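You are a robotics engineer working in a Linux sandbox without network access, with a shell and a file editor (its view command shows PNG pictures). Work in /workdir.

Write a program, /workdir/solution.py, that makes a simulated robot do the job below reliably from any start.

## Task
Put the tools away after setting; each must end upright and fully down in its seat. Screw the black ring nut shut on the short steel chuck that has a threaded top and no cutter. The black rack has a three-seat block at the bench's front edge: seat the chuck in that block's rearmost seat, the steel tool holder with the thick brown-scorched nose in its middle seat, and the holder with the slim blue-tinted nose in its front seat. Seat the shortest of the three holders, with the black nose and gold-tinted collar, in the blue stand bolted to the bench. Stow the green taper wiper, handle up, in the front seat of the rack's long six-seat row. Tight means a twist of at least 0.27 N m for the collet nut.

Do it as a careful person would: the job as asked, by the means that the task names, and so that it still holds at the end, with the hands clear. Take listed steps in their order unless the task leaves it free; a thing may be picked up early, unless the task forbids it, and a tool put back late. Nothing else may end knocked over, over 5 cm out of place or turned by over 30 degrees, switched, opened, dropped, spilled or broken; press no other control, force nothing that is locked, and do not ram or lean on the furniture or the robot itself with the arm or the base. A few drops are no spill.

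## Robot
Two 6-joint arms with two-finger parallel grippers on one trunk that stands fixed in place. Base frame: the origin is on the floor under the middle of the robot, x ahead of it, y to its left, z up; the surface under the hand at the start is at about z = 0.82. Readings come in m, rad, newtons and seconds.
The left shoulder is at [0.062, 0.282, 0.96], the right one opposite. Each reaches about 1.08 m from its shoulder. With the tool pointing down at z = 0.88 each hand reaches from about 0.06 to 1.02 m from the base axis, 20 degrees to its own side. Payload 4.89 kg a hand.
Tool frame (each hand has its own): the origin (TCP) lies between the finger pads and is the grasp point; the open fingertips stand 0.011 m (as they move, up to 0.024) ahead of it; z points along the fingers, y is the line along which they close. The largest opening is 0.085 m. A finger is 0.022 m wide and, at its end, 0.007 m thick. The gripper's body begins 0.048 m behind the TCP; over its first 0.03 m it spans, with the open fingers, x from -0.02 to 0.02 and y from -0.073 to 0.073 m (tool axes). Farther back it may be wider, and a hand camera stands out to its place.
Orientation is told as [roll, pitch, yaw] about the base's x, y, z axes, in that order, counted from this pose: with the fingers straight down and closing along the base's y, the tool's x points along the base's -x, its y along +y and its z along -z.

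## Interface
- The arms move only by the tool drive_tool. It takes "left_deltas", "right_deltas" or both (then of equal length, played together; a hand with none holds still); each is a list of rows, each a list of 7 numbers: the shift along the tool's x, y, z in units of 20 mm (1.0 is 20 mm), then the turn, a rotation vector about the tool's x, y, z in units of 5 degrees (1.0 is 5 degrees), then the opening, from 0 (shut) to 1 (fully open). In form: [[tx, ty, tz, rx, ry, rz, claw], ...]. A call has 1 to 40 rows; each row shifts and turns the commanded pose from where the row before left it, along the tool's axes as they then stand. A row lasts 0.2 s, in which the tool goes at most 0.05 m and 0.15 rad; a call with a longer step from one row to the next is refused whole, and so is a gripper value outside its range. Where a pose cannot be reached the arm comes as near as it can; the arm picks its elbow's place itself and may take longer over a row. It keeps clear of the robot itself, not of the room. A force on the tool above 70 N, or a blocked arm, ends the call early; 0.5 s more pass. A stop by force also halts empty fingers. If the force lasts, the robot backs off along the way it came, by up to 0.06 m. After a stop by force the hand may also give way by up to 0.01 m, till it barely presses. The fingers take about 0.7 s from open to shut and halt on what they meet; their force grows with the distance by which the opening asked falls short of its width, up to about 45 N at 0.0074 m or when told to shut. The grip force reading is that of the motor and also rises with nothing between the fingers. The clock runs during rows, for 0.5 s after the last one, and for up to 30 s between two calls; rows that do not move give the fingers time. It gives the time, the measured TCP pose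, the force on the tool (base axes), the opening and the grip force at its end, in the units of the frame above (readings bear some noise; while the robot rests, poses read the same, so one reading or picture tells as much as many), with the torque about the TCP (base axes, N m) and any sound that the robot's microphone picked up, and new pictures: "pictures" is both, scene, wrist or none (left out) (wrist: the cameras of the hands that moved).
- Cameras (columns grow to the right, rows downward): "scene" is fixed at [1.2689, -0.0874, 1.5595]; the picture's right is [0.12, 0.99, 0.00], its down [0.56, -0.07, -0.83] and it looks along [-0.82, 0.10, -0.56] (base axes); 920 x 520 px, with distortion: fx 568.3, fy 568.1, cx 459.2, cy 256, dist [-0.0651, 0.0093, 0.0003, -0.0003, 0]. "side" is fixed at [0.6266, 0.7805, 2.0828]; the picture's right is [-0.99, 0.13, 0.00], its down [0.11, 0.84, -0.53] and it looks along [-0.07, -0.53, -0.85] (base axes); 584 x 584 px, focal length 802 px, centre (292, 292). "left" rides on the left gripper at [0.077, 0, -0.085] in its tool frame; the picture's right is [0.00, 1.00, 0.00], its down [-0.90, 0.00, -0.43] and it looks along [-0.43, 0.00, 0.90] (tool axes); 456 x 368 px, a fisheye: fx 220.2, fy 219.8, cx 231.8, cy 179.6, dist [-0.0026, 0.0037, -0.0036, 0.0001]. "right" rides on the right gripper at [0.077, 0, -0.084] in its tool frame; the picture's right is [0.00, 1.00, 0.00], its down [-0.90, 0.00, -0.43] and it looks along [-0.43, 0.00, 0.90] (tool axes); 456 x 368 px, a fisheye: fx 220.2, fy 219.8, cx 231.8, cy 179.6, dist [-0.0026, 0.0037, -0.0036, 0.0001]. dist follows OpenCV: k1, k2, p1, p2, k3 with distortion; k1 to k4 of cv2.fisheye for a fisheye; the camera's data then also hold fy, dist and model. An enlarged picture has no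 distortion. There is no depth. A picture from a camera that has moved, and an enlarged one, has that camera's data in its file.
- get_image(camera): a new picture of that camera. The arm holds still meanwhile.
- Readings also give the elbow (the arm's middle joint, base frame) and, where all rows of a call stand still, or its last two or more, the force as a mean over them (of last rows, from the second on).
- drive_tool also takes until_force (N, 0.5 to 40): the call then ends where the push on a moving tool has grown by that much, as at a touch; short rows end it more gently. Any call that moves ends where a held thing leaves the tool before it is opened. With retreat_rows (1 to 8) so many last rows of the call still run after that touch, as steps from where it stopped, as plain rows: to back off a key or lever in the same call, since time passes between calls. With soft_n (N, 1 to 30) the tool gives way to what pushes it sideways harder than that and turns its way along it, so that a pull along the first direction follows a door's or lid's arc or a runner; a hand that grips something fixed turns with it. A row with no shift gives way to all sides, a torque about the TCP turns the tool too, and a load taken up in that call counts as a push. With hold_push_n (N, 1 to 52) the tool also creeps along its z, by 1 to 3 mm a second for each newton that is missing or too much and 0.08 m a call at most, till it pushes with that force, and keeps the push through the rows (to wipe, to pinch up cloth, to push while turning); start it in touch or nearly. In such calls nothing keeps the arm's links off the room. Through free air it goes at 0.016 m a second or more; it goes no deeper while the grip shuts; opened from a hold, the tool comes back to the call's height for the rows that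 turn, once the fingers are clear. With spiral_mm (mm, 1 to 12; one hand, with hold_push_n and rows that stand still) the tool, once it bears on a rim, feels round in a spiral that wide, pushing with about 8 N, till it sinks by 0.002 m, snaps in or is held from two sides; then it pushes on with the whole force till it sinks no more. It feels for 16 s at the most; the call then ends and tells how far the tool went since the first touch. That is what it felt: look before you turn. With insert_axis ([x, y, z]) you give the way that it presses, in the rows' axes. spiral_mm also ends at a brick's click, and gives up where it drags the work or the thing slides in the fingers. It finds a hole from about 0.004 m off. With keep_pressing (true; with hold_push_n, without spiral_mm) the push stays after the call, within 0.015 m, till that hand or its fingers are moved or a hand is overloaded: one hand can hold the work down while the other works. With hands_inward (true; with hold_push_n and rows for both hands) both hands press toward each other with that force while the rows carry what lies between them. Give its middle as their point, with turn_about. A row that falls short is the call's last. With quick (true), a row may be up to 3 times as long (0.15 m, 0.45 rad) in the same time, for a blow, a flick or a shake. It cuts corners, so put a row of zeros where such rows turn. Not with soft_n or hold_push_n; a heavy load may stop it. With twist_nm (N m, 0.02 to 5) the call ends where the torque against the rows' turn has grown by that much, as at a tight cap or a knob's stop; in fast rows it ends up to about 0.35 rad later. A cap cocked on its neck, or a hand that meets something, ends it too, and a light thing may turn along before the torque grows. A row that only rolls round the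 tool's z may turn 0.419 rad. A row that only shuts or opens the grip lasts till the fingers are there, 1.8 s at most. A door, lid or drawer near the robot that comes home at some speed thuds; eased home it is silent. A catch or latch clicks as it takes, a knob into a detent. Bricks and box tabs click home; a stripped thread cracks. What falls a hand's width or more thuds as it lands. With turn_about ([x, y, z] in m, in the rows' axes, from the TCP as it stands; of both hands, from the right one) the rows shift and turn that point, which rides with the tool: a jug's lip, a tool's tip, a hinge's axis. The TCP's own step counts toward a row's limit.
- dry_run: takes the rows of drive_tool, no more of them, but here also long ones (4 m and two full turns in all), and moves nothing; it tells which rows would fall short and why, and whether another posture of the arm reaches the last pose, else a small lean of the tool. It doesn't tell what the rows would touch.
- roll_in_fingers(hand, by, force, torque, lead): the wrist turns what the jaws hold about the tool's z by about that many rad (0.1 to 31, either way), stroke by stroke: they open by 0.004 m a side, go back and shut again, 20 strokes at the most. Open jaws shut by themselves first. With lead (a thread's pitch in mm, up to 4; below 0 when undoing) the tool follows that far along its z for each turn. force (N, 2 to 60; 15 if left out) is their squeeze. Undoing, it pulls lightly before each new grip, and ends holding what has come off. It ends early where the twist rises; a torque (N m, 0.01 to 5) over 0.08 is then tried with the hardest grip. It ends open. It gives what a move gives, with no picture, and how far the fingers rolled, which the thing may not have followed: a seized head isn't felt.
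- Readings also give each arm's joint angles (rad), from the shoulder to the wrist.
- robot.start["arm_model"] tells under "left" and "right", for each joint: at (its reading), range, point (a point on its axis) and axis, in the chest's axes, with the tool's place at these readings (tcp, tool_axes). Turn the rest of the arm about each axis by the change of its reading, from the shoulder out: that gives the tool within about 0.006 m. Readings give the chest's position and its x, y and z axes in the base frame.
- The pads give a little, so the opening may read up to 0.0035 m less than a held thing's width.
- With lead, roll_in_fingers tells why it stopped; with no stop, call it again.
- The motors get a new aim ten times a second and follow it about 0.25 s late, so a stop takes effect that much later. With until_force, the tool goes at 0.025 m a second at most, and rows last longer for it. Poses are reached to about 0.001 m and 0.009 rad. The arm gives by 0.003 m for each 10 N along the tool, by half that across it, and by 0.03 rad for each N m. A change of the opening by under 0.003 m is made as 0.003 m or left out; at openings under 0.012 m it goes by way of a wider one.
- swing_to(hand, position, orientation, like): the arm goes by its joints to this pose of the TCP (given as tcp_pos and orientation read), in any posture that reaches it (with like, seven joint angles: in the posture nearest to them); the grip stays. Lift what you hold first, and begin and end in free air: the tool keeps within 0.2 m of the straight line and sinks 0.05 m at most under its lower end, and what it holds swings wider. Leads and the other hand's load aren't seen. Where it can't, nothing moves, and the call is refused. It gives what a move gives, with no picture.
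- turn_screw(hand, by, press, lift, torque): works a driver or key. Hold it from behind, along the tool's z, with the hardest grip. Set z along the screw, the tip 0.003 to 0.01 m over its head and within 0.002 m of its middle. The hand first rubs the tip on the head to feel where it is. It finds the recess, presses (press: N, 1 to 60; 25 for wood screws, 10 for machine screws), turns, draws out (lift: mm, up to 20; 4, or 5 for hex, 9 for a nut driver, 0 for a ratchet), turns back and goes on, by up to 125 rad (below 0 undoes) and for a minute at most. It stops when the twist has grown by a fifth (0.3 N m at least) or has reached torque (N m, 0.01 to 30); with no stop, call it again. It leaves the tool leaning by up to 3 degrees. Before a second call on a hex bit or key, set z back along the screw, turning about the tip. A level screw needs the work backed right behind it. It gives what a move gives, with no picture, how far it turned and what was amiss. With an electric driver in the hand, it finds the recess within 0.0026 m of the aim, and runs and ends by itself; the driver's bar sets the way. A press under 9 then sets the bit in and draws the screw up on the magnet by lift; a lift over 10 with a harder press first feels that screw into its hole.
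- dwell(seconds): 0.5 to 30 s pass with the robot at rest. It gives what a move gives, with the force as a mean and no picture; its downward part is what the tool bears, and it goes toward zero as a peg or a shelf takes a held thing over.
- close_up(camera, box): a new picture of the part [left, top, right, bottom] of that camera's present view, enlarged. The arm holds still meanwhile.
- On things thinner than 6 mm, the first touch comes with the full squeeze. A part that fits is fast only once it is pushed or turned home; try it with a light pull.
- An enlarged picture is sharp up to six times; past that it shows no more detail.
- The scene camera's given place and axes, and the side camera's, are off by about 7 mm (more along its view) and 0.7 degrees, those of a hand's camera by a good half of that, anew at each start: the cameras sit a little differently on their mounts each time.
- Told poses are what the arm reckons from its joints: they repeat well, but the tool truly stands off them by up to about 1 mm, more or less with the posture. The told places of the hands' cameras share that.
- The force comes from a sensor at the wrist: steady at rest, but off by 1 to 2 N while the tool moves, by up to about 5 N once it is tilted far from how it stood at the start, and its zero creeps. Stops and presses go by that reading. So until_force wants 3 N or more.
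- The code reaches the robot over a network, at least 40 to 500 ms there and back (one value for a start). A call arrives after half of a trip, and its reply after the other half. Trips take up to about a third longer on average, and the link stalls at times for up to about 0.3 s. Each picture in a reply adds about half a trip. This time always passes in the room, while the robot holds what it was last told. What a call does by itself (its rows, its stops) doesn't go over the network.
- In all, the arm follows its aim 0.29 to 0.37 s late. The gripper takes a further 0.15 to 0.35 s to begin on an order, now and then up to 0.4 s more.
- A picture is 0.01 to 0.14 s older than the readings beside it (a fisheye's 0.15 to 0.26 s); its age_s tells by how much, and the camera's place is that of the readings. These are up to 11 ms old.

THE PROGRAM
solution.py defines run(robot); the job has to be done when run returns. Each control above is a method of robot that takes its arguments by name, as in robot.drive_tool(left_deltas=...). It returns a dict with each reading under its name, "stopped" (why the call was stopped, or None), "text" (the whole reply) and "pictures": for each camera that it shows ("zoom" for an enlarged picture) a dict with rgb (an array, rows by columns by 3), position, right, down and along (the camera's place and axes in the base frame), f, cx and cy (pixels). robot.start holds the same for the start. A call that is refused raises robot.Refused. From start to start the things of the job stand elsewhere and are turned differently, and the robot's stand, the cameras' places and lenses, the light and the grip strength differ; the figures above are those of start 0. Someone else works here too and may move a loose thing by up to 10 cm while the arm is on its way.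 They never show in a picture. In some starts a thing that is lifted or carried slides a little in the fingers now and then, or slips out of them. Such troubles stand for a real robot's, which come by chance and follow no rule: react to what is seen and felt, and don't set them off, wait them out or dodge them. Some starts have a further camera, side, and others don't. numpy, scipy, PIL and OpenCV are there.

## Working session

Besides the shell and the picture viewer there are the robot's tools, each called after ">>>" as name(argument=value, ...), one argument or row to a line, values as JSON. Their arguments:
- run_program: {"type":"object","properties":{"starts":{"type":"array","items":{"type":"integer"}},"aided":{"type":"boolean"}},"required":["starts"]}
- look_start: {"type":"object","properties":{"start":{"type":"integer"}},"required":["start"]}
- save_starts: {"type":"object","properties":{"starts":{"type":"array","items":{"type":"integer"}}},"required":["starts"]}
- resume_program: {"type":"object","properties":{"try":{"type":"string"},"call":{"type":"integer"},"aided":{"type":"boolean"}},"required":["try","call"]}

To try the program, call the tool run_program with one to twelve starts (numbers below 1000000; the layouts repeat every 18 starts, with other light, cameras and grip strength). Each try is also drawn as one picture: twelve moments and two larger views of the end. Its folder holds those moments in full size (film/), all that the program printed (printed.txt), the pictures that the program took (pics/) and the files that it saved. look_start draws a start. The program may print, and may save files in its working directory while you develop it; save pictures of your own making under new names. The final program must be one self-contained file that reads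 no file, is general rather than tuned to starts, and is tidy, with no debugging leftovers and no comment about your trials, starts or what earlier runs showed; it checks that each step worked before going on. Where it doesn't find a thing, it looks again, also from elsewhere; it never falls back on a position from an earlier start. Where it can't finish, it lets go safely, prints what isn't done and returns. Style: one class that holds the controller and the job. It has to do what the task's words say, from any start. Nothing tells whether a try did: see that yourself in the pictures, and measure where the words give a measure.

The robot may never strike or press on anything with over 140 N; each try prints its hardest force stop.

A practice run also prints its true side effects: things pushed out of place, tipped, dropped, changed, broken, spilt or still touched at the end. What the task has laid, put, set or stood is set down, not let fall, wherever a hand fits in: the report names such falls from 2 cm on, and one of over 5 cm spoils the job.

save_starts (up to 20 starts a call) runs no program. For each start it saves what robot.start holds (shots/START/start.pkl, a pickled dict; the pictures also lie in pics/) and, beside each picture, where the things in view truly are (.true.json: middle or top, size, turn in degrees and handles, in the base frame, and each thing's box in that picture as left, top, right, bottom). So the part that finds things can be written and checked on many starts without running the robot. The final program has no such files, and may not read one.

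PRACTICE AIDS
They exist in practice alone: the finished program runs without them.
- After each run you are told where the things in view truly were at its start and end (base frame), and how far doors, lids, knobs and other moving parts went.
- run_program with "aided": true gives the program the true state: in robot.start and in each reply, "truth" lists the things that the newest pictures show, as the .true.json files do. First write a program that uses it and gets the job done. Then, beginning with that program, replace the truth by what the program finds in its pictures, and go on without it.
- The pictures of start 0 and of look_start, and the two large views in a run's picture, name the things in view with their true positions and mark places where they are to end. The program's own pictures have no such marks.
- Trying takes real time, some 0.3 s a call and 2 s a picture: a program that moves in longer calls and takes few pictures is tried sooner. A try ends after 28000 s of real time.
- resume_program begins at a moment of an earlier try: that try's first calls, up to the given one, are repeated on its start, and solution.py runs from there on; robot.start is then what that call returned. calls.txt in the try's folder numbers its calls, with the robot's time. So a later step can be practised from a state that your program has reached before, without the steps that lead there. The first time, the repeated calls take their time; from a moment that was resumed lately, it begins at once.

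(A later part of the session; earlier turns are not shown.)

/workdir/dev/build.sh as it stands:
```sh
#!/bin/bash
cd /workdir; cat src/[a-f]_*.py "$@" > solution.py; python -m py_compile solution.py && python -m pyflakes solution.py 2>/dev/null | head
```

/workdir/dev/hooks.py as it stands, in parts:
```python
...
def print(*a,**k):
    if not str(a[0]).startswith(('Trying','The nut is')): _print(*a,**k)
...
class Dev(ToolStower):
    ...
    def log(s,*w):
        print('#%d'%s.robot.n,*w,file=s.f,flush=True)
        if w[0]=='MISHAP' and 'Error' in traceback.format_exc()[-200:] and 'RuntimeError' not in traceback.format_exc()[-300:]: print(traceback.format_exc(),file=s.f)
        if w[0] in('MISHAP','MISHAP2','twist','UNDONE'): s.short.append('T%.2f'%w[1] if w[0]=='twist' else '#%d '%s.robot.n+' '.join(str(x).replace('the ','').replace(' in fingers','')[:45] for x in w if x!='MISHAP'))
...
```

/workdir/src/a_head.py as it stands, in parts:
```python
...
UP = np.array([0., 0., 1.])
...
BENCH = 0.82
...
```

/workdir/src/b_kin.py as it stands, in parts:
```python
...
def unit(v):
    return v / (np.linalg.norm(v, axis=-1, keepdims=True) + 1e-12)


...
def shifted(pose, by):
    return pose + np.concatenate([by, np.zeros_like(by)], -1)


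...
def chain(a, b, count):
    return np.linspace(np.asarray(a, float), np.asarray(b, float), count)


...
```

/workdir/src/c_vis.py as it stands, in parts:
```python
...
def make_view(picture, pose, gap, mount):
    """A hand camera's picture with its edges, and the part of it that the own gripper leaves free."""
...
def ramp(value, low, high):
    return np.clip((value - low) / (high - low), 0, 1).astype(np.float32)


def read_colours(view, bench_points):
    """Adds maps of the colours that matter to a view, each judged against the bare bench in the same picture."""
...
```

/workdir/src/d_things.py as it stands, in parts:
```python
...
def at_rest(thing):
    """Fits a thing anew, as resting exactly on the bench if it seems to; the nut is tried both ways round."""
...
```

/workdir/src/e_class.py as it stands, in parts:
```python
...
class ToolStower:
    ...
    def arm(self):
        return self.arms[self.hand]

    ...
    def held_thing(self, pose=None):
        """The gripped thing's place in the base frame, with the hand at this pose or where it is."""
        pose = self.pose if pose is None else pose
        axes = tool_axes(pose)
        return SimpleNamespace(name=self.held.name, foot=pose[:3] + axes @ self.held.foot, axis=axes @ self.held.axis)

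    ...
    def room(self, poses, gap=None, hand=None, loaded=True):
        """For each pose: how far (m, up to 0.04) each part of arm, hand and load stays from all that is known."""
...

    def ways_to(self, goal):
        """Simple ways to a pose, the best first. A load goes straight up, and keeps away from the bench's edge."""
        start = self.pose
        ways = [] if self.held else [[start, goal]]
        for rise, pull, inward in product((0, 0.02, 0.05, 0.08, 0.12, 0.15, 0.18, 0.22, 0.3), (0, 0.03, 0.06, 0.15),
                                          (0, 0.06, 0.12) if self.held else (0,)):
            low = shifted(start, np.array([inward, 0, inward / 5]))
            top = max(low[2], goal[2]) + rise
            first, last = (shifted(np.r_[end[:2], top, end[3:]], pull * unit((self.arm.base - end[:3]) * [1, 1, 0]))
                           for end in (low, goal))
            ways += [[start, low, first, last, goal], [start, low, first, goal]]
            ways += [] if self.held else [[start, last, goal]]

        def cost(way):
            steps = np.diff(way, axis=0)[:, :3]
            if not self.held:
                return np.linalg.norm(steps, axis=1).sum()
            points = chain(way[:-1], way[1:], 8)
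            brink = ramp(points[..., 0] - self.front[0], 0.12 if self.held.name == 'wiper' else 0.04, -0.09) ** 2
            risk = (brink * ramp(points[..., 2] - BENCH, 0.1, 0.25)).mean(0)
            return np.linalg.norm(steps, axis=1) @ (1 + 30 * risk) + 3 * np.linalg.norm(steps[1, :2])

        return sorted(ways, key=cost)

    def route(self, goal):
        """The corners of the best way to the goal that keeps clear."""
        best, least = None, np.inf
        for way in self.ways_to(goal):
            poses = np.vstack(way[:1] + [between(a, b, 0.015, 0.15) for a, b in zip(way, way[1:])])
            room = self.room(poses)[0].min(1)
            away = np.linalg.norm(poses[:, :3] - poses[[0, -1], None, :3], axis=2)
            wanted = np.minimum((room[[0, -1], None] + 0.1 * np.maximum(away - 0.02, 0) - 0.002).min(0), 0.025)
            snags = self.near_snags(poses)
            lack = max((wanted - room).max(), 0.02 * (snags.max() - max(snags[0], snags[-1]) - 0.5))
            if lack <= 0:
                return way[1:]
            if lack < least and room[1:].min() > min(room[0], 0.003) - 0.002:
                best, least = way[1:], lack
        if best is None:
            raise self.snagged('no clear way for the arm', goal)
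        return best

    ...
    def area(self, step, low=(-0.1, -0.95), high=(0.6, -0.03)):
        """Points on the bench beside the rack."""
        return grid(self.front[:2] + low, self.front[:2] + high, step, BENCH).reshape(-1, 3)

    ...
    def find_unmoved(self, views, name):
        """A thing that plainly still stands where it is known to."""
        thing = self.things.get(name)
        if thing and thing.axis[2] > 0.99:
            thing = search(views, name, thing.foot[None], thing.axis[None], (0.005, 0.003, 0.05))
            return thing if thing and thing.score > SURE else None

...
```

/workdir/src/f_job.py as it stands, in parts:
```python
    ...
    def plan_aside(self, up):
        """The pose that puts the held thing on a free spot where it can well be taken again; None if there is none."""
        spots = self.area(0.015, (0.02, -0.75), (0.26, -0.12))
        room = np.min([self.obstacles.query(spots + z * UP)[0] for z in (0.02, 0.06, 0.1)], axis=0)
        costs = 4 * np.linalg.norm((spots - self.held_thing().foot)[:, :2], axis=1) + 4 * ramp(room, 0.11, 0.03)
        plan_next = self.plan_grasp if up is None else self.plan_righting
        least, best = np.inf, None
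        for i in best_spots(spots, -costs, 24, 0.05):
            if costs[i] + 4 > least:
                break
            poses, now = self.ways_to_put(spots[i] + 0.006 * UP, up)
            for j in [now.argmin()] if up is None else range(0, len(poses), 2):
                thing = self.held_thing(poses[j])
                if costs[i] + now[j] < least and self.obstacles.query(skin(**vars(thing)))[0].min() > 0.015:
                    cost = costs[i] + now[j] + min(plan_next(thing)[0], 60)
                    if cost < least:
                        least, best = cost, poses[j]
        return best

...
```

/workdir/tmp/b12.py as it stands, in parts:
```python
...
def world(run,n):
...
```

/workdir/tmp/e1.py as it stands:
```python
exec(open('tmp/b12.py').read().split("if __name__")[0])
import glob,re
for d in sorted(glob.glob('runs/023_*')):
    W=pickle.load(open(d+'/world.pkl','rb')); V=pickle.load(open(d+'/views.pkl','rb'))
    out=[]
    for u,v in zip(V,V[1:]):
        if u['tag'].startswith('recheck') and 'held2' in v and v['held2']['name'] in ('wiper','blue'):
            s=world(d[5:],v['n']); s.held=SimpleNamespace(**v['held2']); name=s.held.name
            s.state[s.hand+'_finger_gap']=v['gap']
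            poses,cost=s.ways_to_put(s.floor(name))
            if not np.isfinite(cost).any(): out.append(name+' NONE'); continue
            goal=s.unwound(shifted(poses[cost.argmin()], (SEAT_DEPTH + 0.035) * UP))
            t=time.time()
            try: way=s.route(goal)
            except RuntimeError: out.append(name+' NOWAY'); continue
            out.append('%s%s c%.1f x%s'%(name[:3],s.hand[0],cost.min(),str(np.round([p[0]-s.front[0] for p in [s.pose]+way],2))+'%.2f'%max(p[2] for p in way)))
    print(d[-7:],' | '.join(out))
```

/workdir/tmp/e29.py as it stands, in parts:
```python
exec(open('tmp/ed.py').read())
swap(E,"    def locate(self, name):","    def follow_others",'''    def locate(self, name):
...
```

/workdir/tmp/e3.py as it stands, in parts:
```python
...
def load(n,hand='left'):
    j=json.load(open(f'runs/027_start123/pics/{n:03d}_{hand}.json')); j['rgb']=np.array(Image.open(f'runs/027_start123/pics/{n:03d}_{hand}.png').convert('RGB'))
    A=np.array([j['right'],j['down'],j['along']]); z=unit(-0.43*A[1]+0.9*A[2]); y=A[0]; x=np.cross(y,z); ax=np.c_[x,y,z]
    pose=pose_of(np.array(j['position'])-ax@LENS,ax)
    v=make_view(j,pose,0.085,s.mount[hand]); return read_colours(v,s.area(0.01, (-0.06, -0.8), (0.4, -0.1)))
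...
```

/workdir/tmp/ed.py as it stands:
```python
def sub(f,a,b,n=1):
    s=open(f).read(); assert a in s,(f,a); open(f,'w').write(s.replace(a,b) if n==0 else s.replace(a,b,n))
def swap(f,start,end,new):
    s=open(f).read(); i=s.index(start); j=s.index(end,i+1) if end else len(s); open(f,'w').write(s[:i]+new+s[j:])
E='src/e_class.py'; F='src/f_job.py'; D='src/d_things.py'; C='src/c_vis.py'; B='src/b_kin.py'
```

```bash
cd /workdir; python - <<'EOF'
exec(open('tmp/ed.py').read())
swap(E,"    def ways_to(self, goal):","    def route(self, goal):",'''    def ways_to(self, goal):
        """Simple ways to a pose, the best first. A load goes straight up, but not high near the bench's edge."""
        start = self.pose
        ways, lows = [[start, goal]], [start]
        if self.held:
            safe = self.front[0] + (0.11 if self.held.name == 'wiper' else 0.01)
            inward = chain(0, safe - start[0], 3)[1:] if start[0] < safe - 0.02 else []
            ways, lows = [], lows + [shifted(start, x * np.array([1, 0, slope])) for x in inward for slope in (0.3, 1)]
        for low, rise, pull in product(lows, (0, 0.02, 0.05, 0.08, 0.12, 0.15, 0.18, 0.22, 0.3), (0, 0.03, 0.06, 0.15)):
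            top = max(low[2], goal[2]) + rise
            first, last = (shifted(np.r_[end[:2], top, end[3:]], pull * unit((self.arm.base - end[:3]) * [1, 1, 0]))
                           for end in (low, goal))
            ways += [[start, low, first, last, goal], [start, low, first, goal]]
            ways += [] if self.held else [[start, last, goal]]

        def cost(way):
            steps = np.diff(way, axis=0)[:, :3]
            if not self.held:
                return np.linalg.norm(steps, axis=1).sum()
            points = chain(way[:-1], way[1:], 8)
            risk = (np.maximum(safe - points[..., 0], 0) ** 2 * ramp(points[..., 2] - BENCH, 0.1, 0.25)).mean(0)
            return np.linalg.norm(steps, axis=1) @ (1 + 1000 * risk) + 3 * np.linalg.norm(steps[1, :2])

        return sorted(ways, key=cost)

''')
EOF
dev/build.sh dev/hooks.py; awk 'length>120' src/*.py; sed -i "s/+'%.2f'%max(p\[2\] for p in way)/+str(np.round([p[2] for p in way],2))+'%.1fs'%(time.time()-t)/; s/023_\*/02[36]_*/" tmp/e1.py; python tmp/e1.py | cut -c1-230
```

```text
start38 blur c0.8 x[ 0.05  0.05  0.05 -0.   -0.  ][0.96 1.19 1.19 1.19]0.0s | wipl c0.0 x[0.09 0.1  0.1  0.01 0.01][0.94 1.32 1.32 1.17]2.6s
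start39 blur c0.6 x[ 0.06  0.06  0.06 -0.   -0.  ][0.96 1.2  1.2  1.2 ]0.0s | wipl c0.3 x[0.11 0.11 0.11 0.01 0.01][0.93 1.32 1.32 1.17]0.4s
start40 blur c0.5 x[ 0.04  0.04  0.04 -0.   -0.  ][0.96 1.19 1.19 1.19]0.0s | wipl c0.1 x[0.09 0.09 0.09 0.01 0.01][0.93 1.32 1.32 1.17]0.4s
start41 blur c0.5 x[ 0.07  0.07  0.07 -0.   -0.  ][0.96 1.19 1.19 1.19]0.0s | wipl c0.0 x[0.03 0.03 0.03 0.01 0.01][0.93 1.32 1.32 1.17]3.2s
start42 blur c0.5 x[ 0.07  0.07  0.07 -0.   -0.  ][0.96 1.19 1.19 1.19]0.0s | wipl c0.0 x[0.03 0.03 0.03 0.01 0.01][0.93 1.32 1.32 1.17]3.9s
start43 blur c0.5 x[ 0.06  0.06  0.06 -0.   -0.  ][0.96 1.19 1.19 1.19]0.0s | wipl c0.1 x[-0.06 -0.06 -0.06  0.    0.  ][0.93 1.32 1.32 1.17]5.2s
start44 blur c0.5 x[ 0.05  0.05  0.05 -0.   -0.  ][0.96 1.19 1.19 1.19]0.0s | wipl c0.1 x[-0.01 -0.01 -0.01  0.01  0.01][0.93 1.31 1.31 1.16]4.6s
start45 blur c0.6 x[ 0.07  0.07  0.07 -0.   -0.  ][0.96 1.19 1.19 1.19]0.0s | blur c1.0 x[ 0.1  0.1  0.1 -0.  -0. ][0.92 1.17 1.17 1.17]0.0s | blur c0.5 x[ 0.08  0.08  0.08 -0.   -0.  ][0.96 1.19 1.19 1.19]0.0s | wipl c0.1 x[ 0.05
start46 blur c0.5 x[ 0.06  0.06  0.06 -0.   -0.  ][0.96 1.19 1.19 1.19]0.0s | wipl c0.1 x[-0.04 -0.04 -0.04  0.01  0.01][0.93 1.31 1.31 1.16]3.7s
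start47 blur c0.5 x[ 0.05  0.05  0.05 -0.   -0.  ][0.96 1.19 1.19 1.19]0.0s | wipl c0.2 x[0.11 0.11 0.11 0.01 0.01][0.93 1.32 1.32 1.17]0.4s
start48 blur c0.4 x[ 0.07  0.07  0.07 -0.   -0.  ][0.96 1.19 1.19 1.19]0.0s | wipl c0.3 x[0.1  0.1  0.1  0.01 0.01][0.93 1.32 1.32 1.17]0.4s
start49 blur c0.6 x[ 0.06  0.06  0.06 -0.   -0.  ][0.96 1.19 1.19 1.19]0.0s | wipl c0.1 x[-0.03 -0.03 -0.03  0.01  0.01][0.93 1.31 1.31 1.16]4.9s
tart100 blur c0.5 x[ 0.06  0.06  0.06 -0.   -0.  ][0.96 1.19 1.19 1.19]0.0s | wipl c0.1 x[-0.04 -0.04 -0.04  0.01  0.01][0.93 1.31 1.31 1.16]5.1s
tart101 blur c0.5 x[ 0.06  0.06  0.06 -0.   -0.  ][0.96 1.19 1.19 1.19]0.0s | blur c2.7 x[ 0.18  0.18  0.18 -0.   -0.  ][0.92 1.12 1.12 1.12]0.0s | blur c0.5 x[ 0.12  0.12  0.12 -0.01 -0.01][0.92 1.17 1.17 1.17]0.0s | blur c0.5 x[
tart102 blur c0.4 x[ 0.07  0.07  0.07 -0.   -0.  ][0.96 1.19 1.19 1.19]0.0s | wipl c0.3 x[0.1  0.1  0.1  0.01 0.01][0.93 1.32 1.32 1.17]0.4s
tart103 blur c0.6 x[ 0.05  0.05  0.05 -0.   -0.  ][0.96 1.19 1.19 1.19]0.0s | wipl c0.2 x[-0.02 -0.02 -0.02  0.01  0.01][0.93 1.32 1.32 1.17]2.3s
tart104 blur c0.5 x[ 0.04  0.04  0.04 -0.   -0.  ][0.96 1.19 1.19 1.19]0.0s | wipl c0.2 x[-0.04 -0.04 -0.04  0.01  0.01][0.93 1.31 1.31 1.16]5.2s
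tart105 blur c0.5 x[ 0.06  0.06  0.06 -0.   -0.  ][0.96 1.19 1.19 1.19]0.0s | wipl c0.2 x[0.02 0.06 0.06 0.01 0.01][0.98 1.32 1.32 1.17]2.2s
tart106 blur c0.5 x[ 0.04  0.04  0.04 -0.   -0.  ][0.96 1.19 1.19 1.19]0.0s | wipl c0.0 x[0.12 0.12 0.12 0.01 0.01][0.93 1.32 1.32 1.17]0.4s
tart107 blur c0.3 x[ 0.08  0.08  0.08 -0.   -0.  ][0.96 1.19 1.19 1.19]0.0s | wipl c0.2 x[0.15 0.15 0.15 0.01 0.01][0.93 1.32 1.32 1.17]0.6s
tart108 blur c0.6 x[ 0.05  0.05  0.05 -0.   -0.  ][0.96 1.19 1.19 1.19]0.0s | wipl c0.2 x[0.01 0.01 0.01 0.01 0.01][0.93 1.31 1.31 1.16]2.6s
tart109 blur c0.4 x[ 0.04  0.04  0.04 -0.   -0.  ][0.96 1.19 1.19 1.19]0.0s | wipl c0.3 x[0.15 0.15 0.15 0.01 0.01][0.93 1.32 1.32 1.17]0.6s
tart110 blur c0.8 x[ 0.06  0.06  0.06 -0.   -0.  ][0.96 1.19 1.19 1.19]0.0s | wipl c0.1 x[ 0.06  0.09  0.06 -0.02  0.01][0.95 1.31 1.31 1.16]3.7s
tart111 blur c0.7 x[ 0.06  0.06  0.06 -0.   -0.  ][0.96 1.19 1.19 1.19]0.0s | wipl c0.3 x[0.11 0.11 0.09 0.01][0.93 1.47 1.17]0.3s
```

```bash
cd /workdir; cat > tmp/e2.py <<'EOF'
exec(open('tmp/b12.py').read().split("if __name__")[0])
for n in (44,46,41,43):
    d='runs/023_start%d'%n
    V=pickle.load(open(d+'/views.pkl','rb'))
    for u,v in zip(V,V[1:]):
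        if u['tag'].startswith('recheck') and 'held2' in v and v['held2']['name']=='wiper':
            s=world(d[5:],v['n']); s.held=SimpleNamespace(**v['held2']); name=s.held.name
            s.state[s.hand+'_finger_gap']=v['gap']
            print(n,s.pose,s.front,{k:t.foot for k,t in s.things.items()})
            for slope in (0.3,1,2):
                P=shifted(s.pose,chain(0*UP,[0.12,0,0.12*slope],9)); R,sp=s.room(P); print(slope,np.round(R.min(1)*1000).astype(int),R.shape[1]-R.argmin(1))
EOF
python tmp/e2.py
```

```text
44 [ 0.506  0.082  0.931  0.002 -0.265 -0.874] [0.512 0.253 1.039] {'chuck': array([0.706, 0.267, 1.009]), 'brown': array([0.599, 0.262, 1.007]), 'blue': array([0.512, 0.254, 1.007]), 'black': array([0.769, 0.071, 0.832])}
0.3 [ 22  16   4  -8 -17 -27 -41 -53 -55] [77  7  7  7  7  6  6  6  6]
1 [ 22  17   7  -4 -14 -19 -16  -5   9] [77  7  7  7  7  6  6  6  6]
2 [22 20  8  8 22 40 40 40 40] [ 77   7   7   7   7 137 137 137 137]
46 [ 0.471  0.046  0.93   0.005 -0.002 -0.873] [0.513 0.254 1.038] {'chuck': array([0.703, 0.265, 1.008]), 'brown': array([0.601, 0.263, 1.007]), 'blue': array([0.513, 0.255, 1.007]), 'black': array([0.77 , 0.071, 0.833])}
0.3 [ 13   3  -6 -13 -18 -21 -19 -13  -8] [7 7 7 7 7 7 7 7 9]
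1 [13  3 -5 -8 -3  6 20 35 40] [  7   7   7   7   7   7   7   7 137]
2 [13  4  6 23 40 40 40 40 40] [  7   7   7   7 137 137 137 137 137]
41 [ 0.538  0.068  0.932  0.002 -0.263  0.873] [0.512 0.252 1.039] {'chuck': array([0.705, 0.266, 1.007]), 'brown': array([0.6  , 0.26 , 1.007]), 'blue': array([0.512, 0.252, 1.008]), 'black': array([0.77 , 0.069, 0.832])}
0.3 [ 7  4  2  2  1 -2 -2  1 -1] [ 7  7  7  7  9  9  9 10 10]
1 [ 7  6  3  3  9 20 33 40 40] [  7   7   7   7   7   7   9 137 137]
2 [ 7  6  8 24 40 40 40 40 40] [  7   7   7   7 137 137 137 137 137]
43 [ 0.454  0.043  0.931  0.002  0.004 -0.865] [0.515 0.253 1.04 ] {'chuck': array([0.704, 0.266, 1.007]), 'brown': array([0.603, 0.262, 1.009]), 'blue': array([0.515, 0.254, 1.009]), 'black': array([0.773, 0.069, 0.835])}
0.3 [ 21  16   7  -2 -10 -14 -17 -15 -10] [78  7  7  7  7  7  7  7  7]
1 [21 16  7  2  4 11 21 34 40] [ 78   7   7   7   7   7   7   7 137]
2 [21 17 17 30 40 40 40 40 40] [ 78   7   7   7 137 137 137 137 137]
```

```bash
cd /workdir; python - <<'EOF'
exec(open('tmp/ed.py').read())
swap(E,"    def ways_to(self, goal):","    def route(self, goal):",'''    def ways_to(self, goal):
        """Simple ways to a pose, the best first. A load is best lifted straight up, and kept from the bench's edge."""
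        start = self.pose
        ways = [] if self.held else [[start, goal]]
        for rise, pull in product((0, 0.02, 0.05, 0.08, 0.12, 0.15, 0.18, 0.22, 0.3), (0, 0.03, 0.06, 0.15, -0.06)):
            top = max(start[2], goal[2]) + rise
            first, last = (shifted(np.r_[end[:2], top, end[3:]], pull * unit((self.arm.base - end[:3]) * [1, 1, 0]))
                           for end in (start, goal))
            ways += [[start, first, last, goal], [start, first, goal]] + [[start, last, goal]] * (not self.held)

        def cost(way):
            steps = np.diff(way, axis=0)[:, :3]
            if not self.held:
                return np.linalg.norm(steps, axis=1).sum()
            brink = (np.maximum(self.front[0] - chain(way[:-1], way[1:], 8)[..., 0], 0) ** 2).mean(0)
            return np.linalg.norm(steps, axis=1) @ (1 + 2500 * brink) + 3 * np.linalg.norm(steps[0, :2])

        return sorted(ways, key=cost)

''')
sub(F,"""        costs = 4 * np.linalg.norm((spots - self.held_thing().foot)[:, :2], axis=1) + 4 * ramp(room, 0.11, 0.03)
""","""        costs = (4 * np.linalg.norm((spots - self.held_thing().foot)[:, :2], axis=1) + 4 * ramp(room, 0.11, 0.03)
                 + ramp(spots[:, 0] - self.front[0], 0.1, 0.02))
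""")
EOF
dev/build.sh dev/hooks.py; awk 'length>120' src/*.py; python tmp/e1.py | sed 's/.*| wipl/wipl/'; cat dev/drops2.py
cat > tmp/e7.py <<'EOF'
exec(open('tmp/b12.py').read().split("if __name__")[0])
import glob
# find_unmoved against the full search, on stored close looks
n=m=0
for d in sorted(glob.glob('runs/02[3-6]_*'))[::2]:
    if not __import__('os').path.exists(d+'/world.pkl'): continue
    V=pickle.load(open(d+'/views.pkl','rb')); L=open(d+'/log.txt').read().split('\n')
    import re
    for l in L:
        k=re.match(r'#(\d+) located (\w+) \[(.*?)\] \[(.*?)\]',l)
        if not k: continue
        idx=[i for i,v in enumerate(V) if v['n']<=int(k[1]) and v['tag']=='look_around<locate'][-2:]
        s=world(d[5:],V[idx[0]]['n']); name=k[2]
        views=[read_colours(make_view(V[i]['pic'],V[i]['pose'],V[i]['gap'],s.mount[V[i]['hand']]),s.area(0.01, (-0.06, -0.8), (0.4, -0.1))) for i in idx]
        f=s.find_unmoved(views,name); n+=1
        foot,axis=np.array(k[3].split(),float),np.array(k[4].split(),float)
        if f is None:
            if name in s.things and axis[2]>0.99 and np.linalg.norm(s.things[name].foot-foot)<0.005: m+=1
            continue
        f=at_rest(f)
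        if np.linalg.norm(f.foot-foot)>0.0015 or f.axis@axis<0.999: print(d,l[:110],'NOW',f.foot,f.axis,s.things[name].foot)
print(n,'looks; unmoved but not accepted',m)
EOF
timeout 560 python tmp/e7.py
```

```text
wipl c0.0 x[0.09 0.09 0.01 0.01][1.32 1.32 1.17]0.6s
wipl c0.3 x[0.11 0.11 0.01 0.01][1.32 1.32 1.17]0.4s
wipl c0.1 x[0.09 0.09 0.01 0.01][1.32 1.32 1.17]0.5s
wipl c0.0 x[0.03 0.03 0.01 0.01][1.32 1.32 1.17]0.3s
wipl c0.0 x[0.03 0.03 0.01 0.01][1.32 1.32 1.17]0.5s
wipl c0.1 x[-0.06 -0.02  0.06  0.  ][1.32 1.32 1.17]0.2s
wipl c0.1 x[-0.01 -0.01  0.01  0.01][1.31 1.31 1.16]0.3s
wipl c0.1 x[ 0.05  0.03 -0.02  0.01][1.31 1.31 1.16]0.6s
wipl c0.1 x[-0.04  0.    0.07  0.01][1.31 1.31 1.16]0.2s
wipl c0.2 x[0.11 0.11 0.01 0.01][1.32 1.32 1.17]0.4s
wipl c0.3 x[0.1  0.1  0.01 0.01][1.32 1.32 1.17]0.4s
wipl c0.1 x[-0.03  0.02  0.07  0.01][1.31 1.31 1.16]0.3s
wipl c0.1 x[-0.04  0.    0.07  0.01][1.31 1.31 1.16]0.2s
wipl c0.1 x[0.11 0.11 0.01 0.01][1.32 1.32 1.17]0.4s
wipl c0.3 x[0.1  0.1  0.01 0.01][1.32 1.32 1.17]0.4s
wipl c0.2 x[-0.02  0.02  0.07  0.01][1.32 1.32 1.17]0.2s
wipl c0.2 x[-0.04  0.    0.07  0.01][1.31 1.31 1.16]0.2s
wipl c0.2 x[0.02 0.02 0.01 0.01][1.32 1.32 1.17]0.3s
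wipl c0.0 x[0.12 0.12 0.01 0.01][1.32 1.32 1.17]0.4s
wipl c0.2 x[0.15 0.15 0.01 0.01][1.32 1.32 1.17]0.6s
wipl c0.2 x[0.01 0.01 0.01 0.01][1.31 1.31 1.16]0.2s
wipl c0.3 x[0.15 0.15 0.01 0.01][1.32 1.32 1.17]0.6s
wipl c0.1 x[ 0.06  0.04 -0.02  0.01][1.31 1.31 1.16]0.9s
wipl c0.3 x[0.11 0.11 0.01 0.01][1.32 1.32 1.17]0.4s


class Drop(Dev):
    def __init__(s,robot):
        super().__init__(robot)
        s.rng=np.random.default_rng(int(abs(robot.start['left_tcp_pos'][0]*1e4)+abs(robot.start['right_tcp_pos'][1]*1e5)))
        s.todrop=set(s.rng.permutation(DROPS)[:2])
    def travel(s,goal):
        if s.held and s.held.name in s.todrop:
            s.todrop.remove(s.held.name)
            way=[s.pose]+list(s.route(s.unwound(goal))); d=s.rng.uniform(0.15,0.9)*np.linalg.norm(np.diff(way,axis=0)[:,:3],axis=1).sum()
            for a,b in zip(way,way[1:]):
                L=np.linalg.norm((b-a)[:3])
                if L>d:
                    poses=np.vstack([a,between(a,a+(b-a)*min(1,(d+0.03)/L),*CARRY)])
                    rows=rows_of(poses,0.)
                    if len(rows)>40: s.drive(rows[:-30]); rows=rows[-30:]
                    for r in rows[-3:]: r[6]=min(1.,(s.gap+0.012)/MAX_GAP)
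                    s.state=s.robot.drive_tool(**{s.hand+'_deltas':rows}); break
                s.move(b); d-=L
            else:
                s.state=s.robot.drive_tool(**{s.hand+'_deltas':[[0,0,0,0,0,0,min(1.,(s.gap+0.012)/MAX_GAP)]]})
            s.state=s.robot.drive_tool(**{s.hand+'_deltas':[[0,0,0,0,0,0,0.]]})
            raise RuntimeError('DROP '+s.held.name)
        super().travel(goal)
    def drag_clear(s,t):
        s.short.append('drag'); s.log('drag'); super().drag_clear(t)
def run(robot):
    d=Drop(robot)
    try: d.do_job()
    except Exception: print(traceback.format_exc()[-700:]); d.log(traceback.format_exc())
    finally: d.dump(); print('; '.join(d.short).replace('MISHAP','M')[-1100:])
DROPS=['nut','chuck','brown','blue','black','wiper']
196 looks; unmoved but not accepted 6
```

```bash
cd /workdir; dev/build.sh dev/hooks.py dev/drops2.py
```

```text
(no output)
```

>>> run_program(
  starts=[124,125,126,127,128,129,130,131,132,133],
  aided=true,
)

```text
start 124: the program ran to its end; ended at 1331 s after 534 calls; force stops 0; side effects: taper wiper on the floor; chuck was dropped, not set down; chuck/cap was dropped, not set down; taper wiper was dropped, not set down; picture: runs/029_start124/film.png
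truly, at the start (base frame, m): collet chuck middle [0.77, 0.07, 0.882], turned -90.0 degrees; taper wiper middle [0.631, 0.092, 0.873], turned 47.0 degrees; rack seat 7 top [0.52, 0.405, 1.008], turned -90.0 degrees; rack seat 3 top [0.704, 0.267, 1.008], turned -90.0 degrees; tool holder middle [0.579, -0.354, 0.907], turned -122.0 degrees; rack seat 2 top [0.599, 0.261, 1.008], turned -90.0 degrees; tool holder middle [0.561, -0.153, 0.912], turned 13.0 degrees; rack seat 1 top [0.512, 0.253, 1.008], turned -90.0 degrees; tool holder middle [0.582, -0.048, 0.897], turned -152.0 degrees; assembly stand top [0.77, 0.07, 0.832], turned -90.0 degrees
truly, at the end (base frame, m): collet chuck middle [0.703, 0.266, 1.057], turned 140.0 degrees; taper wiper middle [0.149, -0.227, 0.035], turned -34.0 degrees; rack seat 7 top [0.52, 0.405, 1.008], turned -90.0 degrees; rack seat 3 top [0.704, 0.267, 1.008], turned -90.0 degrees; tool holder middle [0.599, 0.261, 1.095], turned -51.0 degrees; rack seat 2 top [0.599, 0.261, 1.008], turned -90.0 degrees; tool holder middle [0.513, 0.254, 1.1], turned 74.0 degrees; rack seat 1 top [0.512, 0.253, 1.008], turned -90.0 degrees; tool holder middle [0.769, 0.07, 0.91], turned -150.0 degrees; assembly stand top [0.77, 0.07, 0.832], turned -90.0 degrees
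truly, parts that move: measure button slides from 0 (shut) to 4 (open) mm: -0 at the start, -0 to -0 on the way, -0 at the end
Not done: seating the taper wiper (the taper wiper was not found).
#57 collet nut slipped; #102 DROP nut; nut@180; drag; nut@180; nut@90; #177 collet nut slipped; T0.41; #242 DROP chuck; chuck@91; chuck@91; #280 chuck slipped; chuck@90; drag; chuck@90; #397 black-nosed holder slipped; #439 taper wiper slipped; #456 taper wiper slipped; #466 arm got stuck on its way; LOST wiper [0.149, -0.227, 0.035]; #519 taper wiper was not found

start 125: the program ran to its end; ended at 1320 s after 515 calls; force stops 3, the hardest at 99 N; side effects: chuck/cap on the floor; picture: runs/029_start125/film.png
truly, at the start (base frame, m): collet chuck middle [0.77, 0.02, 0.882], turned -90.0 degrees; taper wiper middle [0.655, -0.036, 0.873], turned -84.0 degrees; rack seat 7 top [0.52, 0.355, 1.008], turned -90.0 degrees; rack seat 3 top [0.704, 0.217, 1.008], turned -90.0 degrees; tool holder middle [0.593, -0.328, 0.907], turned -135.0 degrees; rack seat 2 top [0.599, 0.211, 1.008], turned -90.0 degrees; tool holder middle [0.59, -0.2, 0.912], turned 66.0 degrees; rack seat 1 top [0.512, 0.203, 1.008], turned -90.0 degrees; tool holder middle [0.545, -0.092, 0.897], turned -25.0 degrees; assembly stand top [0.77, 0.02, 0.832], turned -90.0 degrees
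truly, at the end (base frame, m): collet chuck middle [0.77, 0.02, 0.882], turned -90.0 degrees; taper wiper middle [0.52, 0.354, 1.064], turned -86.0 degrees; rack seat 7 top [0.52, 0.355, 1.008], turned -90.0 degrees; rack seat 3 top [0.704, 0.217, 1.008], turned -90.0 degrees; tool holder middle [0.599, 0.21, 1.095], turned -68.0 degrees; rack seat 2 top [0.599, 0.211, 1.008], turned -90.0 degrees; tool holder middle [0.513, 0.203, 1.1], turned 64.0 degrees; rack seat 1 top [0.512, 0.203, 1.008], turned -90.0 degrees; tool holder middle [0.545, -0.092, 0.897], turned -25.0 degrees; assembly stand top [0.77, 0.02, 0.832], turned -90.0 degrees
truly, parts that move: bench scale tare button slides from 0 (shut) to 2 (open) mm: -0 at the start, -0 to -0 on the way, -0 at the end
Not done: screwing the nut shut (the collet nut has moved).
Not done: seating the chuck (its nut is not shut).
Not done: seating the black-nosed holder (its seat is taken by the chuck).
#63 DROP nut; #101 arm got stuck on its way; nut@180; #149 hand met something on its way to collet nut; nut@180; nut@88; #224 arm got stuck on its way; nut@87; #240 collet nut has moved; nut@86; #256 collet nut has moved; nut@86; #272 collet nut has moved; nut@87; #288 collet nut has moved; nut@87; #304 collet nut has moved; nut@86; #320 collet nut has moved; nut@91; #362 collet nut has moved; nut@90; #380 arm got stuck on its way; nut@86; #396 collet nut has moved; nut@86; #412 collet nut has moved; #449 blue-nosed holder slipped; #477 its seat is taken by chuck

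start 126: the program ran to its end; ended at 597 s after 288 calls; force stops 0; side effects: none; picture: runs/029_start126/film.png
truly, at the start (base frame, m): collet chuck middle [0.72, 0.12, 0.882], turned -90.0 degrees; taper wiper middle [0.467, 0.138, 0.873], turned 21.0 degrees; rack seat 7 top [0.47, 0.455, 1.008], turned -90.0 degrees; rack seat 3 top [0.654, 0.317, 1.008], turned -90.0 degrees; tool holder middle [0.523, -0.378, 0.907], turned 161.0 degrees; rack seat 2 top [0.549, 0.311, 1.008], turned -90.0 degrees; tool holder middle [0.513, -0.161, 0.912], turned 80.0 degrees; rack seat 1 top [0.462, 0.303, 1.008], turned -90.0 degrees; tool holder middle [0.546, 0.008, 0.897], turned 134.0 degrees; assembly stand top [0.72, 0.12, 0.832], turned -90.0 degrees
truly, at the end (base frame, m): collet chuck middle [0.655, 0.316, 1.057], turned -85.0 degrees; taper wiper middle [0.47, 0.455, 1.064], turned -91.0 degrees; rack seat 7 top [0.47, 0.455, 1.008], turned -90.0 degrees; rack seat 3 top [0.654, 0.317, 1.008], turned -90.0 degrees; tool holder middle [0.549, 0.312, 1.095], turned -98.0 degrees; rack seat 2 top [0.549, 0.311, 1.008], turned -90.0 degrees; tool holder middle [0.462, 0.304, 1.1], turned 140.0 degrees; rack seat 1 top [0.462, 0.303, 1.008], turned -90.0 degrees; tool holder middle [0.72, 0.12, 0.91], turned 134.0 degrees; assembly stand top [0.72, 0.12, 0.832], turned -90.0 degrees
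All is put away.
#61 DROP nut; T0.45; #225 DROP wiper; wiper@77

start 127: the program ran to its end; ended at 915 s after 407 calls; force stops 0; side effects: none; picture: runs/029_start127/film.png
truly, at the start (base frame, m): collet chuck middle [0.72, 0.02, 0.882], turned -90.0 degrees; taper wiper middle [0.615, 0.004, 0.873], turned 161.0 degrees; rack seat 7 top [0.47, 0.355, 1.008], turned -90.0 degrees; rack seat 3 top [0.654, 0.217, 1.008], turned -90.0 degrees; tool holder middle [0.523, -0.465, 0.907], turned 117.0 degrees; rack seat 2 top [0.549, 0.211, 1.008], turned -90.0 degrees; tool holder middle [0.506, -0.244, 0.912], turned -88.0 degrees; rack seat 1 top [0.462, 0.203, 1.008], turned -90.0 degrees; tool holder middle [0.495, -0.11, 0.897], turned -90.0 degrees; assembly stand top [0.72, 0.02, 0.832], turned -90.0 degrees; collet nut middle [0.62, -0.2, 0.831], turned -90.0 degrees; tube cap middle [0.7, -0.32, 0.906], turned -90.0 degrees; 12 mm end mill middle [0.72, -0.161, 0.869], turned -70.0 degrees; 12 mm end mill middle [0.72, -0.123, 0.869], turned -90.0 degrees; 12 mm end mill middle [0.72, -0.199, 0.869], turned -50.0 degrees
truly, at the end (base frame, m): collet chuck middle [0.654, 0.216, 1.057], turned -158.0 degrees; taper wiper middle [0.47, 0.355, 1.064], turned -167.0 degrees; rack seat 7 top [0.47, 0.355, 1.008], turned -90.0 degrees; rack seat 3 top [0.654, 0.217, 1.008], turned -90.0 degrees; tool holder middle [0.549, 0.211, 1.095], turned -142.0 degrees; rack seat 2 top [0.549, 0.211, 1.008], turned -90.0 degrees; tool holder middle [0.463, 0.204, 1.1], turned -19.0 degrees; rack seat 1 top [0.462, 0.203, 1.008], turned -90.0 degrees; tool holder middle [0.72, 0.02, 0.91], turned -90.0 degrees; assembly stand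 top [0.72, 0.02, 0.832], turned -90.0 degrees
truly, parts that move: bench scale tare button slides from 0 (shut) to 2 (open) mm: -0 at the start, -0 to -0 on the way, -0 at the end
All is put away.
#61 DROP nut; nut@180; drag; nut@180; nut@90; nut@92; T0.50; #208 DROP chuck; chuck@90; chuck@91; chuck@91

start 128: the program ran to its end; ended at 556 s after 260 calls; force stops 0; side effects: none; picture: runs/029_start128/film.png
truly, at the start (base frame, m): collet chuck middle [0.82, 0.12, 0.882], turned -90.0 degrees; taper wiper middle [0.654, 0.13, 0.873], turned -13.0 degrees; rack seat 7 top [0.57, 0.455, 1.008], turned -90.0 degrees; rack seat 3 top [0.754, 0.317, 1.008], turned -90.0 degrees; tool holder middle [0.612, -0.263, 0.907], turned 101.0 degrees; rack seat 2 top [0.649, 0.311, 1.008], turned -90.0 degrees; tool holder middle [0.621, -0.135, 0.912], turned 101.0 degrees; rack seat 1 top [0.562, 0.303, 1.008], turned -90.0 degrees; tool holder middle [0.614, -0.022, 0.897], turned 133.0 degrees; assembly stand top [0.82, 0.12, 0.832], turned -90.0 degrees
truly, at the end (base frame, m): collet chuck middle [0.754, 0.316, 1.057], turned -118.0 degrees; taper wiper middle [0.57, 0.455, 1.064], turned -161.0 degrees; rack seat 7 top [0.57, 0.455, 1.008], turned -90.0 degrees; rack seat 3 top [0.754, 0.317, 1.008], turned -90.0 degrees; tool holder middle [0.649, 0.311, 1.095], turned -179.0 degrees; rack seat 2 top [0.649, 0.311, 1.008], turned -90.0 degrees; tool holder middle [0.562, 0.304, 1.1], turned 163.0 degrees; rack seat 1 top [0.562, 0.303, 1.008], turned -90.0 degrees; tool holder middle [0.82, 0.12, 0.91], turned 128.0 degrees; assembly stand top [0.82, 0.12, 0.832], turned -90.0 degrees
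All is put away.
T0.47; #171 DROP black; #214 DROP wiper

start 129: the program ran to its end; ended at 593 s after 282 calls; force stops 0; side effects: taper wiper on the floor; taper wiper was dropped, not set down; chuck/cap was dropped, not set down; picture: runs/029_start129/film.png
truly, at the start (base frame, m): collet chuck middle [0.72, 0.12, 0.882], turned -90.0 degrees; taper wiper middle [0.576, 0.123, 0.873], turned 111.0 degrees; rack seat 7 top [0.47, 0.455, 1.008], turned -90.0 degrees; rack seat 3 top [0.654, 0.317, 1.008], turned -90.0 degrees; tool holder middle [0.509, -0.265, 0.907], turned 47.0 degrees; rack seat 2 top [0.549, 0.311, 1.008], turned -90.0 degrees; tool holder middle [0.526, -0.122, 0.912], turned -99.0 degrees; rack seat 1 top [0.462, 0.303, 1.008], turned -90.0 degrees; tool holder middle [0.535, 0.003, 0.897], turned -52.0 degrees; assembly stand top [0.72, 0.12, 0.832], turned -90.0 degrees
truly, at the end (base frame, m): collet chuck middle [0.654, 0.317, 1.057], turned -89.0 degrees; taper wiper middle [1.067, 1.517, 0.026], turned 142.0 degrees; rack seat 7 top [0.47, 0.455, 1.008], turned -90.0 degrees; rack seat 3 top [0.654, 0.317, 1.008], turned -90.0 degrees; tool holder middle [0.55, 0.311, 1.095], turned 127.0 degrees; rack seat 2 top [0.549, 0.311, 1.008], turned -90.0 degrees; tool holder middle [0.462, 0.304, 1.1], turned -40.0 degrees; rack seat 1 top [0.462, 0.303, 1.008], turned -90.0 degrees; tool holder middle [0.72, 0.119, 0.91], turned -51.0 degrees; assembly stand top [0.72, 0.12, 0.832], turned -90.0 degrees
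Not done: seating the taper wiper (the taper wiper was not found).
#60 DROP nut; T0.50; #214 DROP wiper; LOST wiper [1.067, 1.517, 0.026]; #267 taper wiper was not found

start 130: the program ran to its end; ended at 559 s after 280 calls; force stops 0; side effects: taper wiper on the floor; picture: runs/029_start130/film.png
truly, at the start (base frame, m): collet chuck middle [0.77, 0.07, 0.882], turned -90.0 degrees; taper wiper middle [0.537, 0.096, 0.873], turned -161.0 degrees; rack seat 7 top [0.52, 0.405, 1.008], turned -90.0 degrees; rack seat 3 top [0.704, 0.267, 1.008], turned -90.0 degrees; tool holder middle [0.57, -0.419, 0.907], turned -68.0 degrees; rack seat 2 top [0.599, 0.261, 1.008], turned -90.0 degrees; tool holder middle [0.559, -0.175, 0.912], turned -69.0 degrees; rack seat 1 top [0.512, 0.253, 1.008], turned -90.0 degrees; tool holder middle [0.562, -0.079, 0.897], turned 164.0 degrees; assembly stand top [0.77, 0.07, 0.832], turned -90.0 degrees
truly, at the end (base frame, m): collet chuck middle [0.704, 0.267, 1.057], turned -83.0 degrees; taper wiper middle [0.169, -0.442, 0.035], turned -74.0 degrees; rack seat 7 top [0.52, 0.405, 1.008], turned -90.0 degrees; rack seat 3 top [0.704, 0.267, 1.008], turned -90.0 degrees; tool holder middle [0.599, 0.261, 1.095], turned 21.0 degrees; rack seat 2 top [0.599, 0.261, 1.008], turned -90.0 degrees; tool holder middle [0.512, 0.254, 1.1], turned -9.0 degrees; rack seat 1 top [0.512, 0.253, 1.008], turned -90.0 degrees; tool holder middle [0.77, 0.07, 0.91], turned 156.0 degrees; assembly stand top [0.77, 0.07, 0.832], turned -90.0 degrees
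Not done: seating the taper wiper (the taper wiper was not found).
T0.43; #169 DROP black; #213 DROP wiper; LOST wiper [0.169, -0.442, 0.035]; #265 taper wiper was not found

start 131: the program ran to its end; ended at 591 s after 282 calls; force stops 0; side effects: taper wiper was dropped, not set down; picture: runs/029_start131/film.png
truly, at the start (base frame, m): collet chuck middle [0.77, 0.07, 0.882], turned -90.0 degrees; taper wiper middle [0.539, 0.07, 0.873], turned -6.0 degrees; rack seat 7 top [0.52, 0.405, 1.008], turned -90.0 degrees; rack seat 3 top [0.704, 0.267, 1.008], turned -90.0 degrees; tool holder middle [0.557, -0.393, 0.907], turned 169.0 degrees; rack seat 2 top [0.599, 0.261, 1.008], turned -90.0 degrees; tool holder middle [0.585, -0.175, 0.912], turned 12.0 degrees; rack seat 1 top [0.512, 0.253, 1.008], turned -90.0 degrees; tool holder middle [0.599, -0.079, 0.897], turned 177.0 degrees; assembly stand top [0.77, 0.07, 0.832], turned -90.0 degrees
truly, at the end (base frame, m): collet chuck middle [0.704, 0.266, 1.057], turned -85.0 degrees; taper wiper middle [0.52, 0.405, 1.064], turned 13.0 degrees; rack seat 7 top [0.52, 0.405, 1.008], turned -90.0 degrees; rack seat 3 top [0.704, 0.267, 1.008], turned -90.0 degrees; tool holder middle [0.599, 0.262, 1.095], turned -101.0 degrees; rack seat 2 top [0.599, 0.261, 1.008], turned -90.0 degrees; tool holder middle [0.512, 0.254, 1.1], turned 73.0 degrees; rack seat 1 top [0.512, 0.253, 1.008], turned -90.0 degrees; tool holder middle [0.77, 0.07, 0.91], turned -129.0 degrees; assembly stand top [0.77, 0.07, 0.832], turned -90.0 degrees
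All is put away.
T0.46; #170 DROP black; black@90; #245 DROP wiper

start 132: the program ran to its end; ended at 819 s after 383 calls; force stops 0; side effects: taper wiper on the floor; taper wiper was dropped, not set down; picture: runs/029_start132/film.png
truly, at the start (base frame, m): collet chuck middle [0.77, 0.07, 0.882], turned -90.0 degrees; taper wiper middle [0.545, 0.037, 0.873], turned 70.0 degrees; rack seat 7 top [0.52, 0.405, 1.008], turned -90.0 degrees; rack seat 3 top [0.704, 0.267, 1.008], turned -90.0 degrees; tool holder middle [0.563, -0.372, 0.907], turned -168.0 degrees; rack seat 2 top [0.599, 0.261, 1.008], turned -90.0 degrees; tool holder middle [0.582, -0.167, 0.912], turned -20.0 degrees; rack seat 1 top [0.512, 0.253, 1.008], turned -90.0 degrees; tool holder middle [0.556, -0.067, 0.897], turned 99.0 degrees; assembly stand top [0.77, 0.07, 0.832], turned -90.0 degrees
truly, at the end (base frame, m): collet chuck middle [0.593, 0.202, 0.852], turned 71.0 degrees; taper wiper middle [0.235, 0.162, 0.034], turned -169.0 degrees; rack seat 7 top [0.52, 0.405, 1.008], turned -90.0 degrees; rack seat 3 top [0.704, 0.267, 1.008], turned -90.0 degrees; tool holder middle [0.599, 0.261, 1.095], turned -77.0 degrees; rack seat 2 top [0.599, 0.261, 1.008], turned -90.0 degrees; tool holder middle [0.513, 0.254, 1.1], turned 40.0 degrees; rack seat 1 top [0.512, 0.253, 1.008], turned -90.0 degrees; tool holder middle [0.771, 0.07, 0.91], turned 99.0 degrees; assembly stand top [0.77, 0.07, 0.832], turned -90.0 degrees
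Not done: seating the chuck (no room to grip the chuck).
Not done: seating the taper wiper (the taper wiper was not found).
T0.47; #105 DROP chuck; chuck@90; drag; #128 no room to grip chuck; chuck@90; drag; #136 no room to grip chuck; chuck@89; drag; #142 no room to grip chuck; chuck@90; drag; #148 no room to grip chuck; chuck@90; drag; #154 no room to grip chuck; chuck@89; drag; #160 no room to grip chuck; chuck@90; drag; #166 no room to grip chuck; chuck@90; drag; #172 no room to grip chuck; chuck@90; drag; #178 no room to grip chuck; chuck@90; drag; #184 no room to grip chuck; chuck@90; drag; #190 no room to grip chuck; chuck@90; drag; #196 no room to grip chuck; chuck@90; drag; #202 no room to grip chuck; #288 DROP wiper; #310 taper wiper slipped; #320 arm got stuck on its way; LOST wiper [0.235, 0.162, 0.034]; #374 taper wiper was not found

start 133: the program ran to its end; ended at 648 s after 317 calls; force stops 0; side effects: none; picture: runs/029_start133/film.png
truly, at the start (base frame, m): collet chuck middle [0.77, 0.07, 0.882], turned -90.0 degrees; taper wiper middle [0.455, 0.042, 0.873], turned -87.0 degrees; rack seat 7 top [0.52, 0.405, 1.008], turned -90.0 degrees; rack seat 3 top [0.704, 0.267, 1.008], turned -90.0 degrees; tool holder middle [0.581, -0.404, 0.907], turned -171.0 degrees; rack seat 2 top [0.599, 0.261, 1.008], turned -90.0 degrees; tool holder middle [0.575, -0.2, 0.912], turned -90.0 degrees; rack seat 1 top [0.512, 0.253, 1.008], turned -90.0 degrees; tool holder middle [0.619, -0.048, 0.897], turned -114.0 degrees; assembly stand top [0.77, 0.07, 0.832], turned -90.0 degrees
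truly, at the end (base frame, m): collet chuck middle [0.704, 0.266, 1.057], turned -106.0 degrees; taper wiper middle [0.52, 0.405, 1.064], turned -91.0 degrees; rack seat 7 top [0.52, 0.405, 1.008], turned -90.0 degrees; rack seat 3 top [0.704, 0.267, 1.008], turned -90.0 degrees; tool holder middle [0.599, 0.261, 1.095], turned -83.0 degrees; rack seat 2 top [0.599, 0.261, 1.008], turned -90.0 degrees; tool holder middle [0.512, 0.254, 1.1], turned -30.0 degrees; rack seat 1 top [0.512, 0.253, 1.008], turned -90.0 degrees; tool holder middle [0.77, 0.07, 0.91], turned -161.0 degrees; assembly stand top [0.77, 0.07, 0.832], turned -90.0 degrees
All is put away.
T0.42; #173 DROP black; black@90; #236 DROP wiper; wiper@102; wiper@102
```

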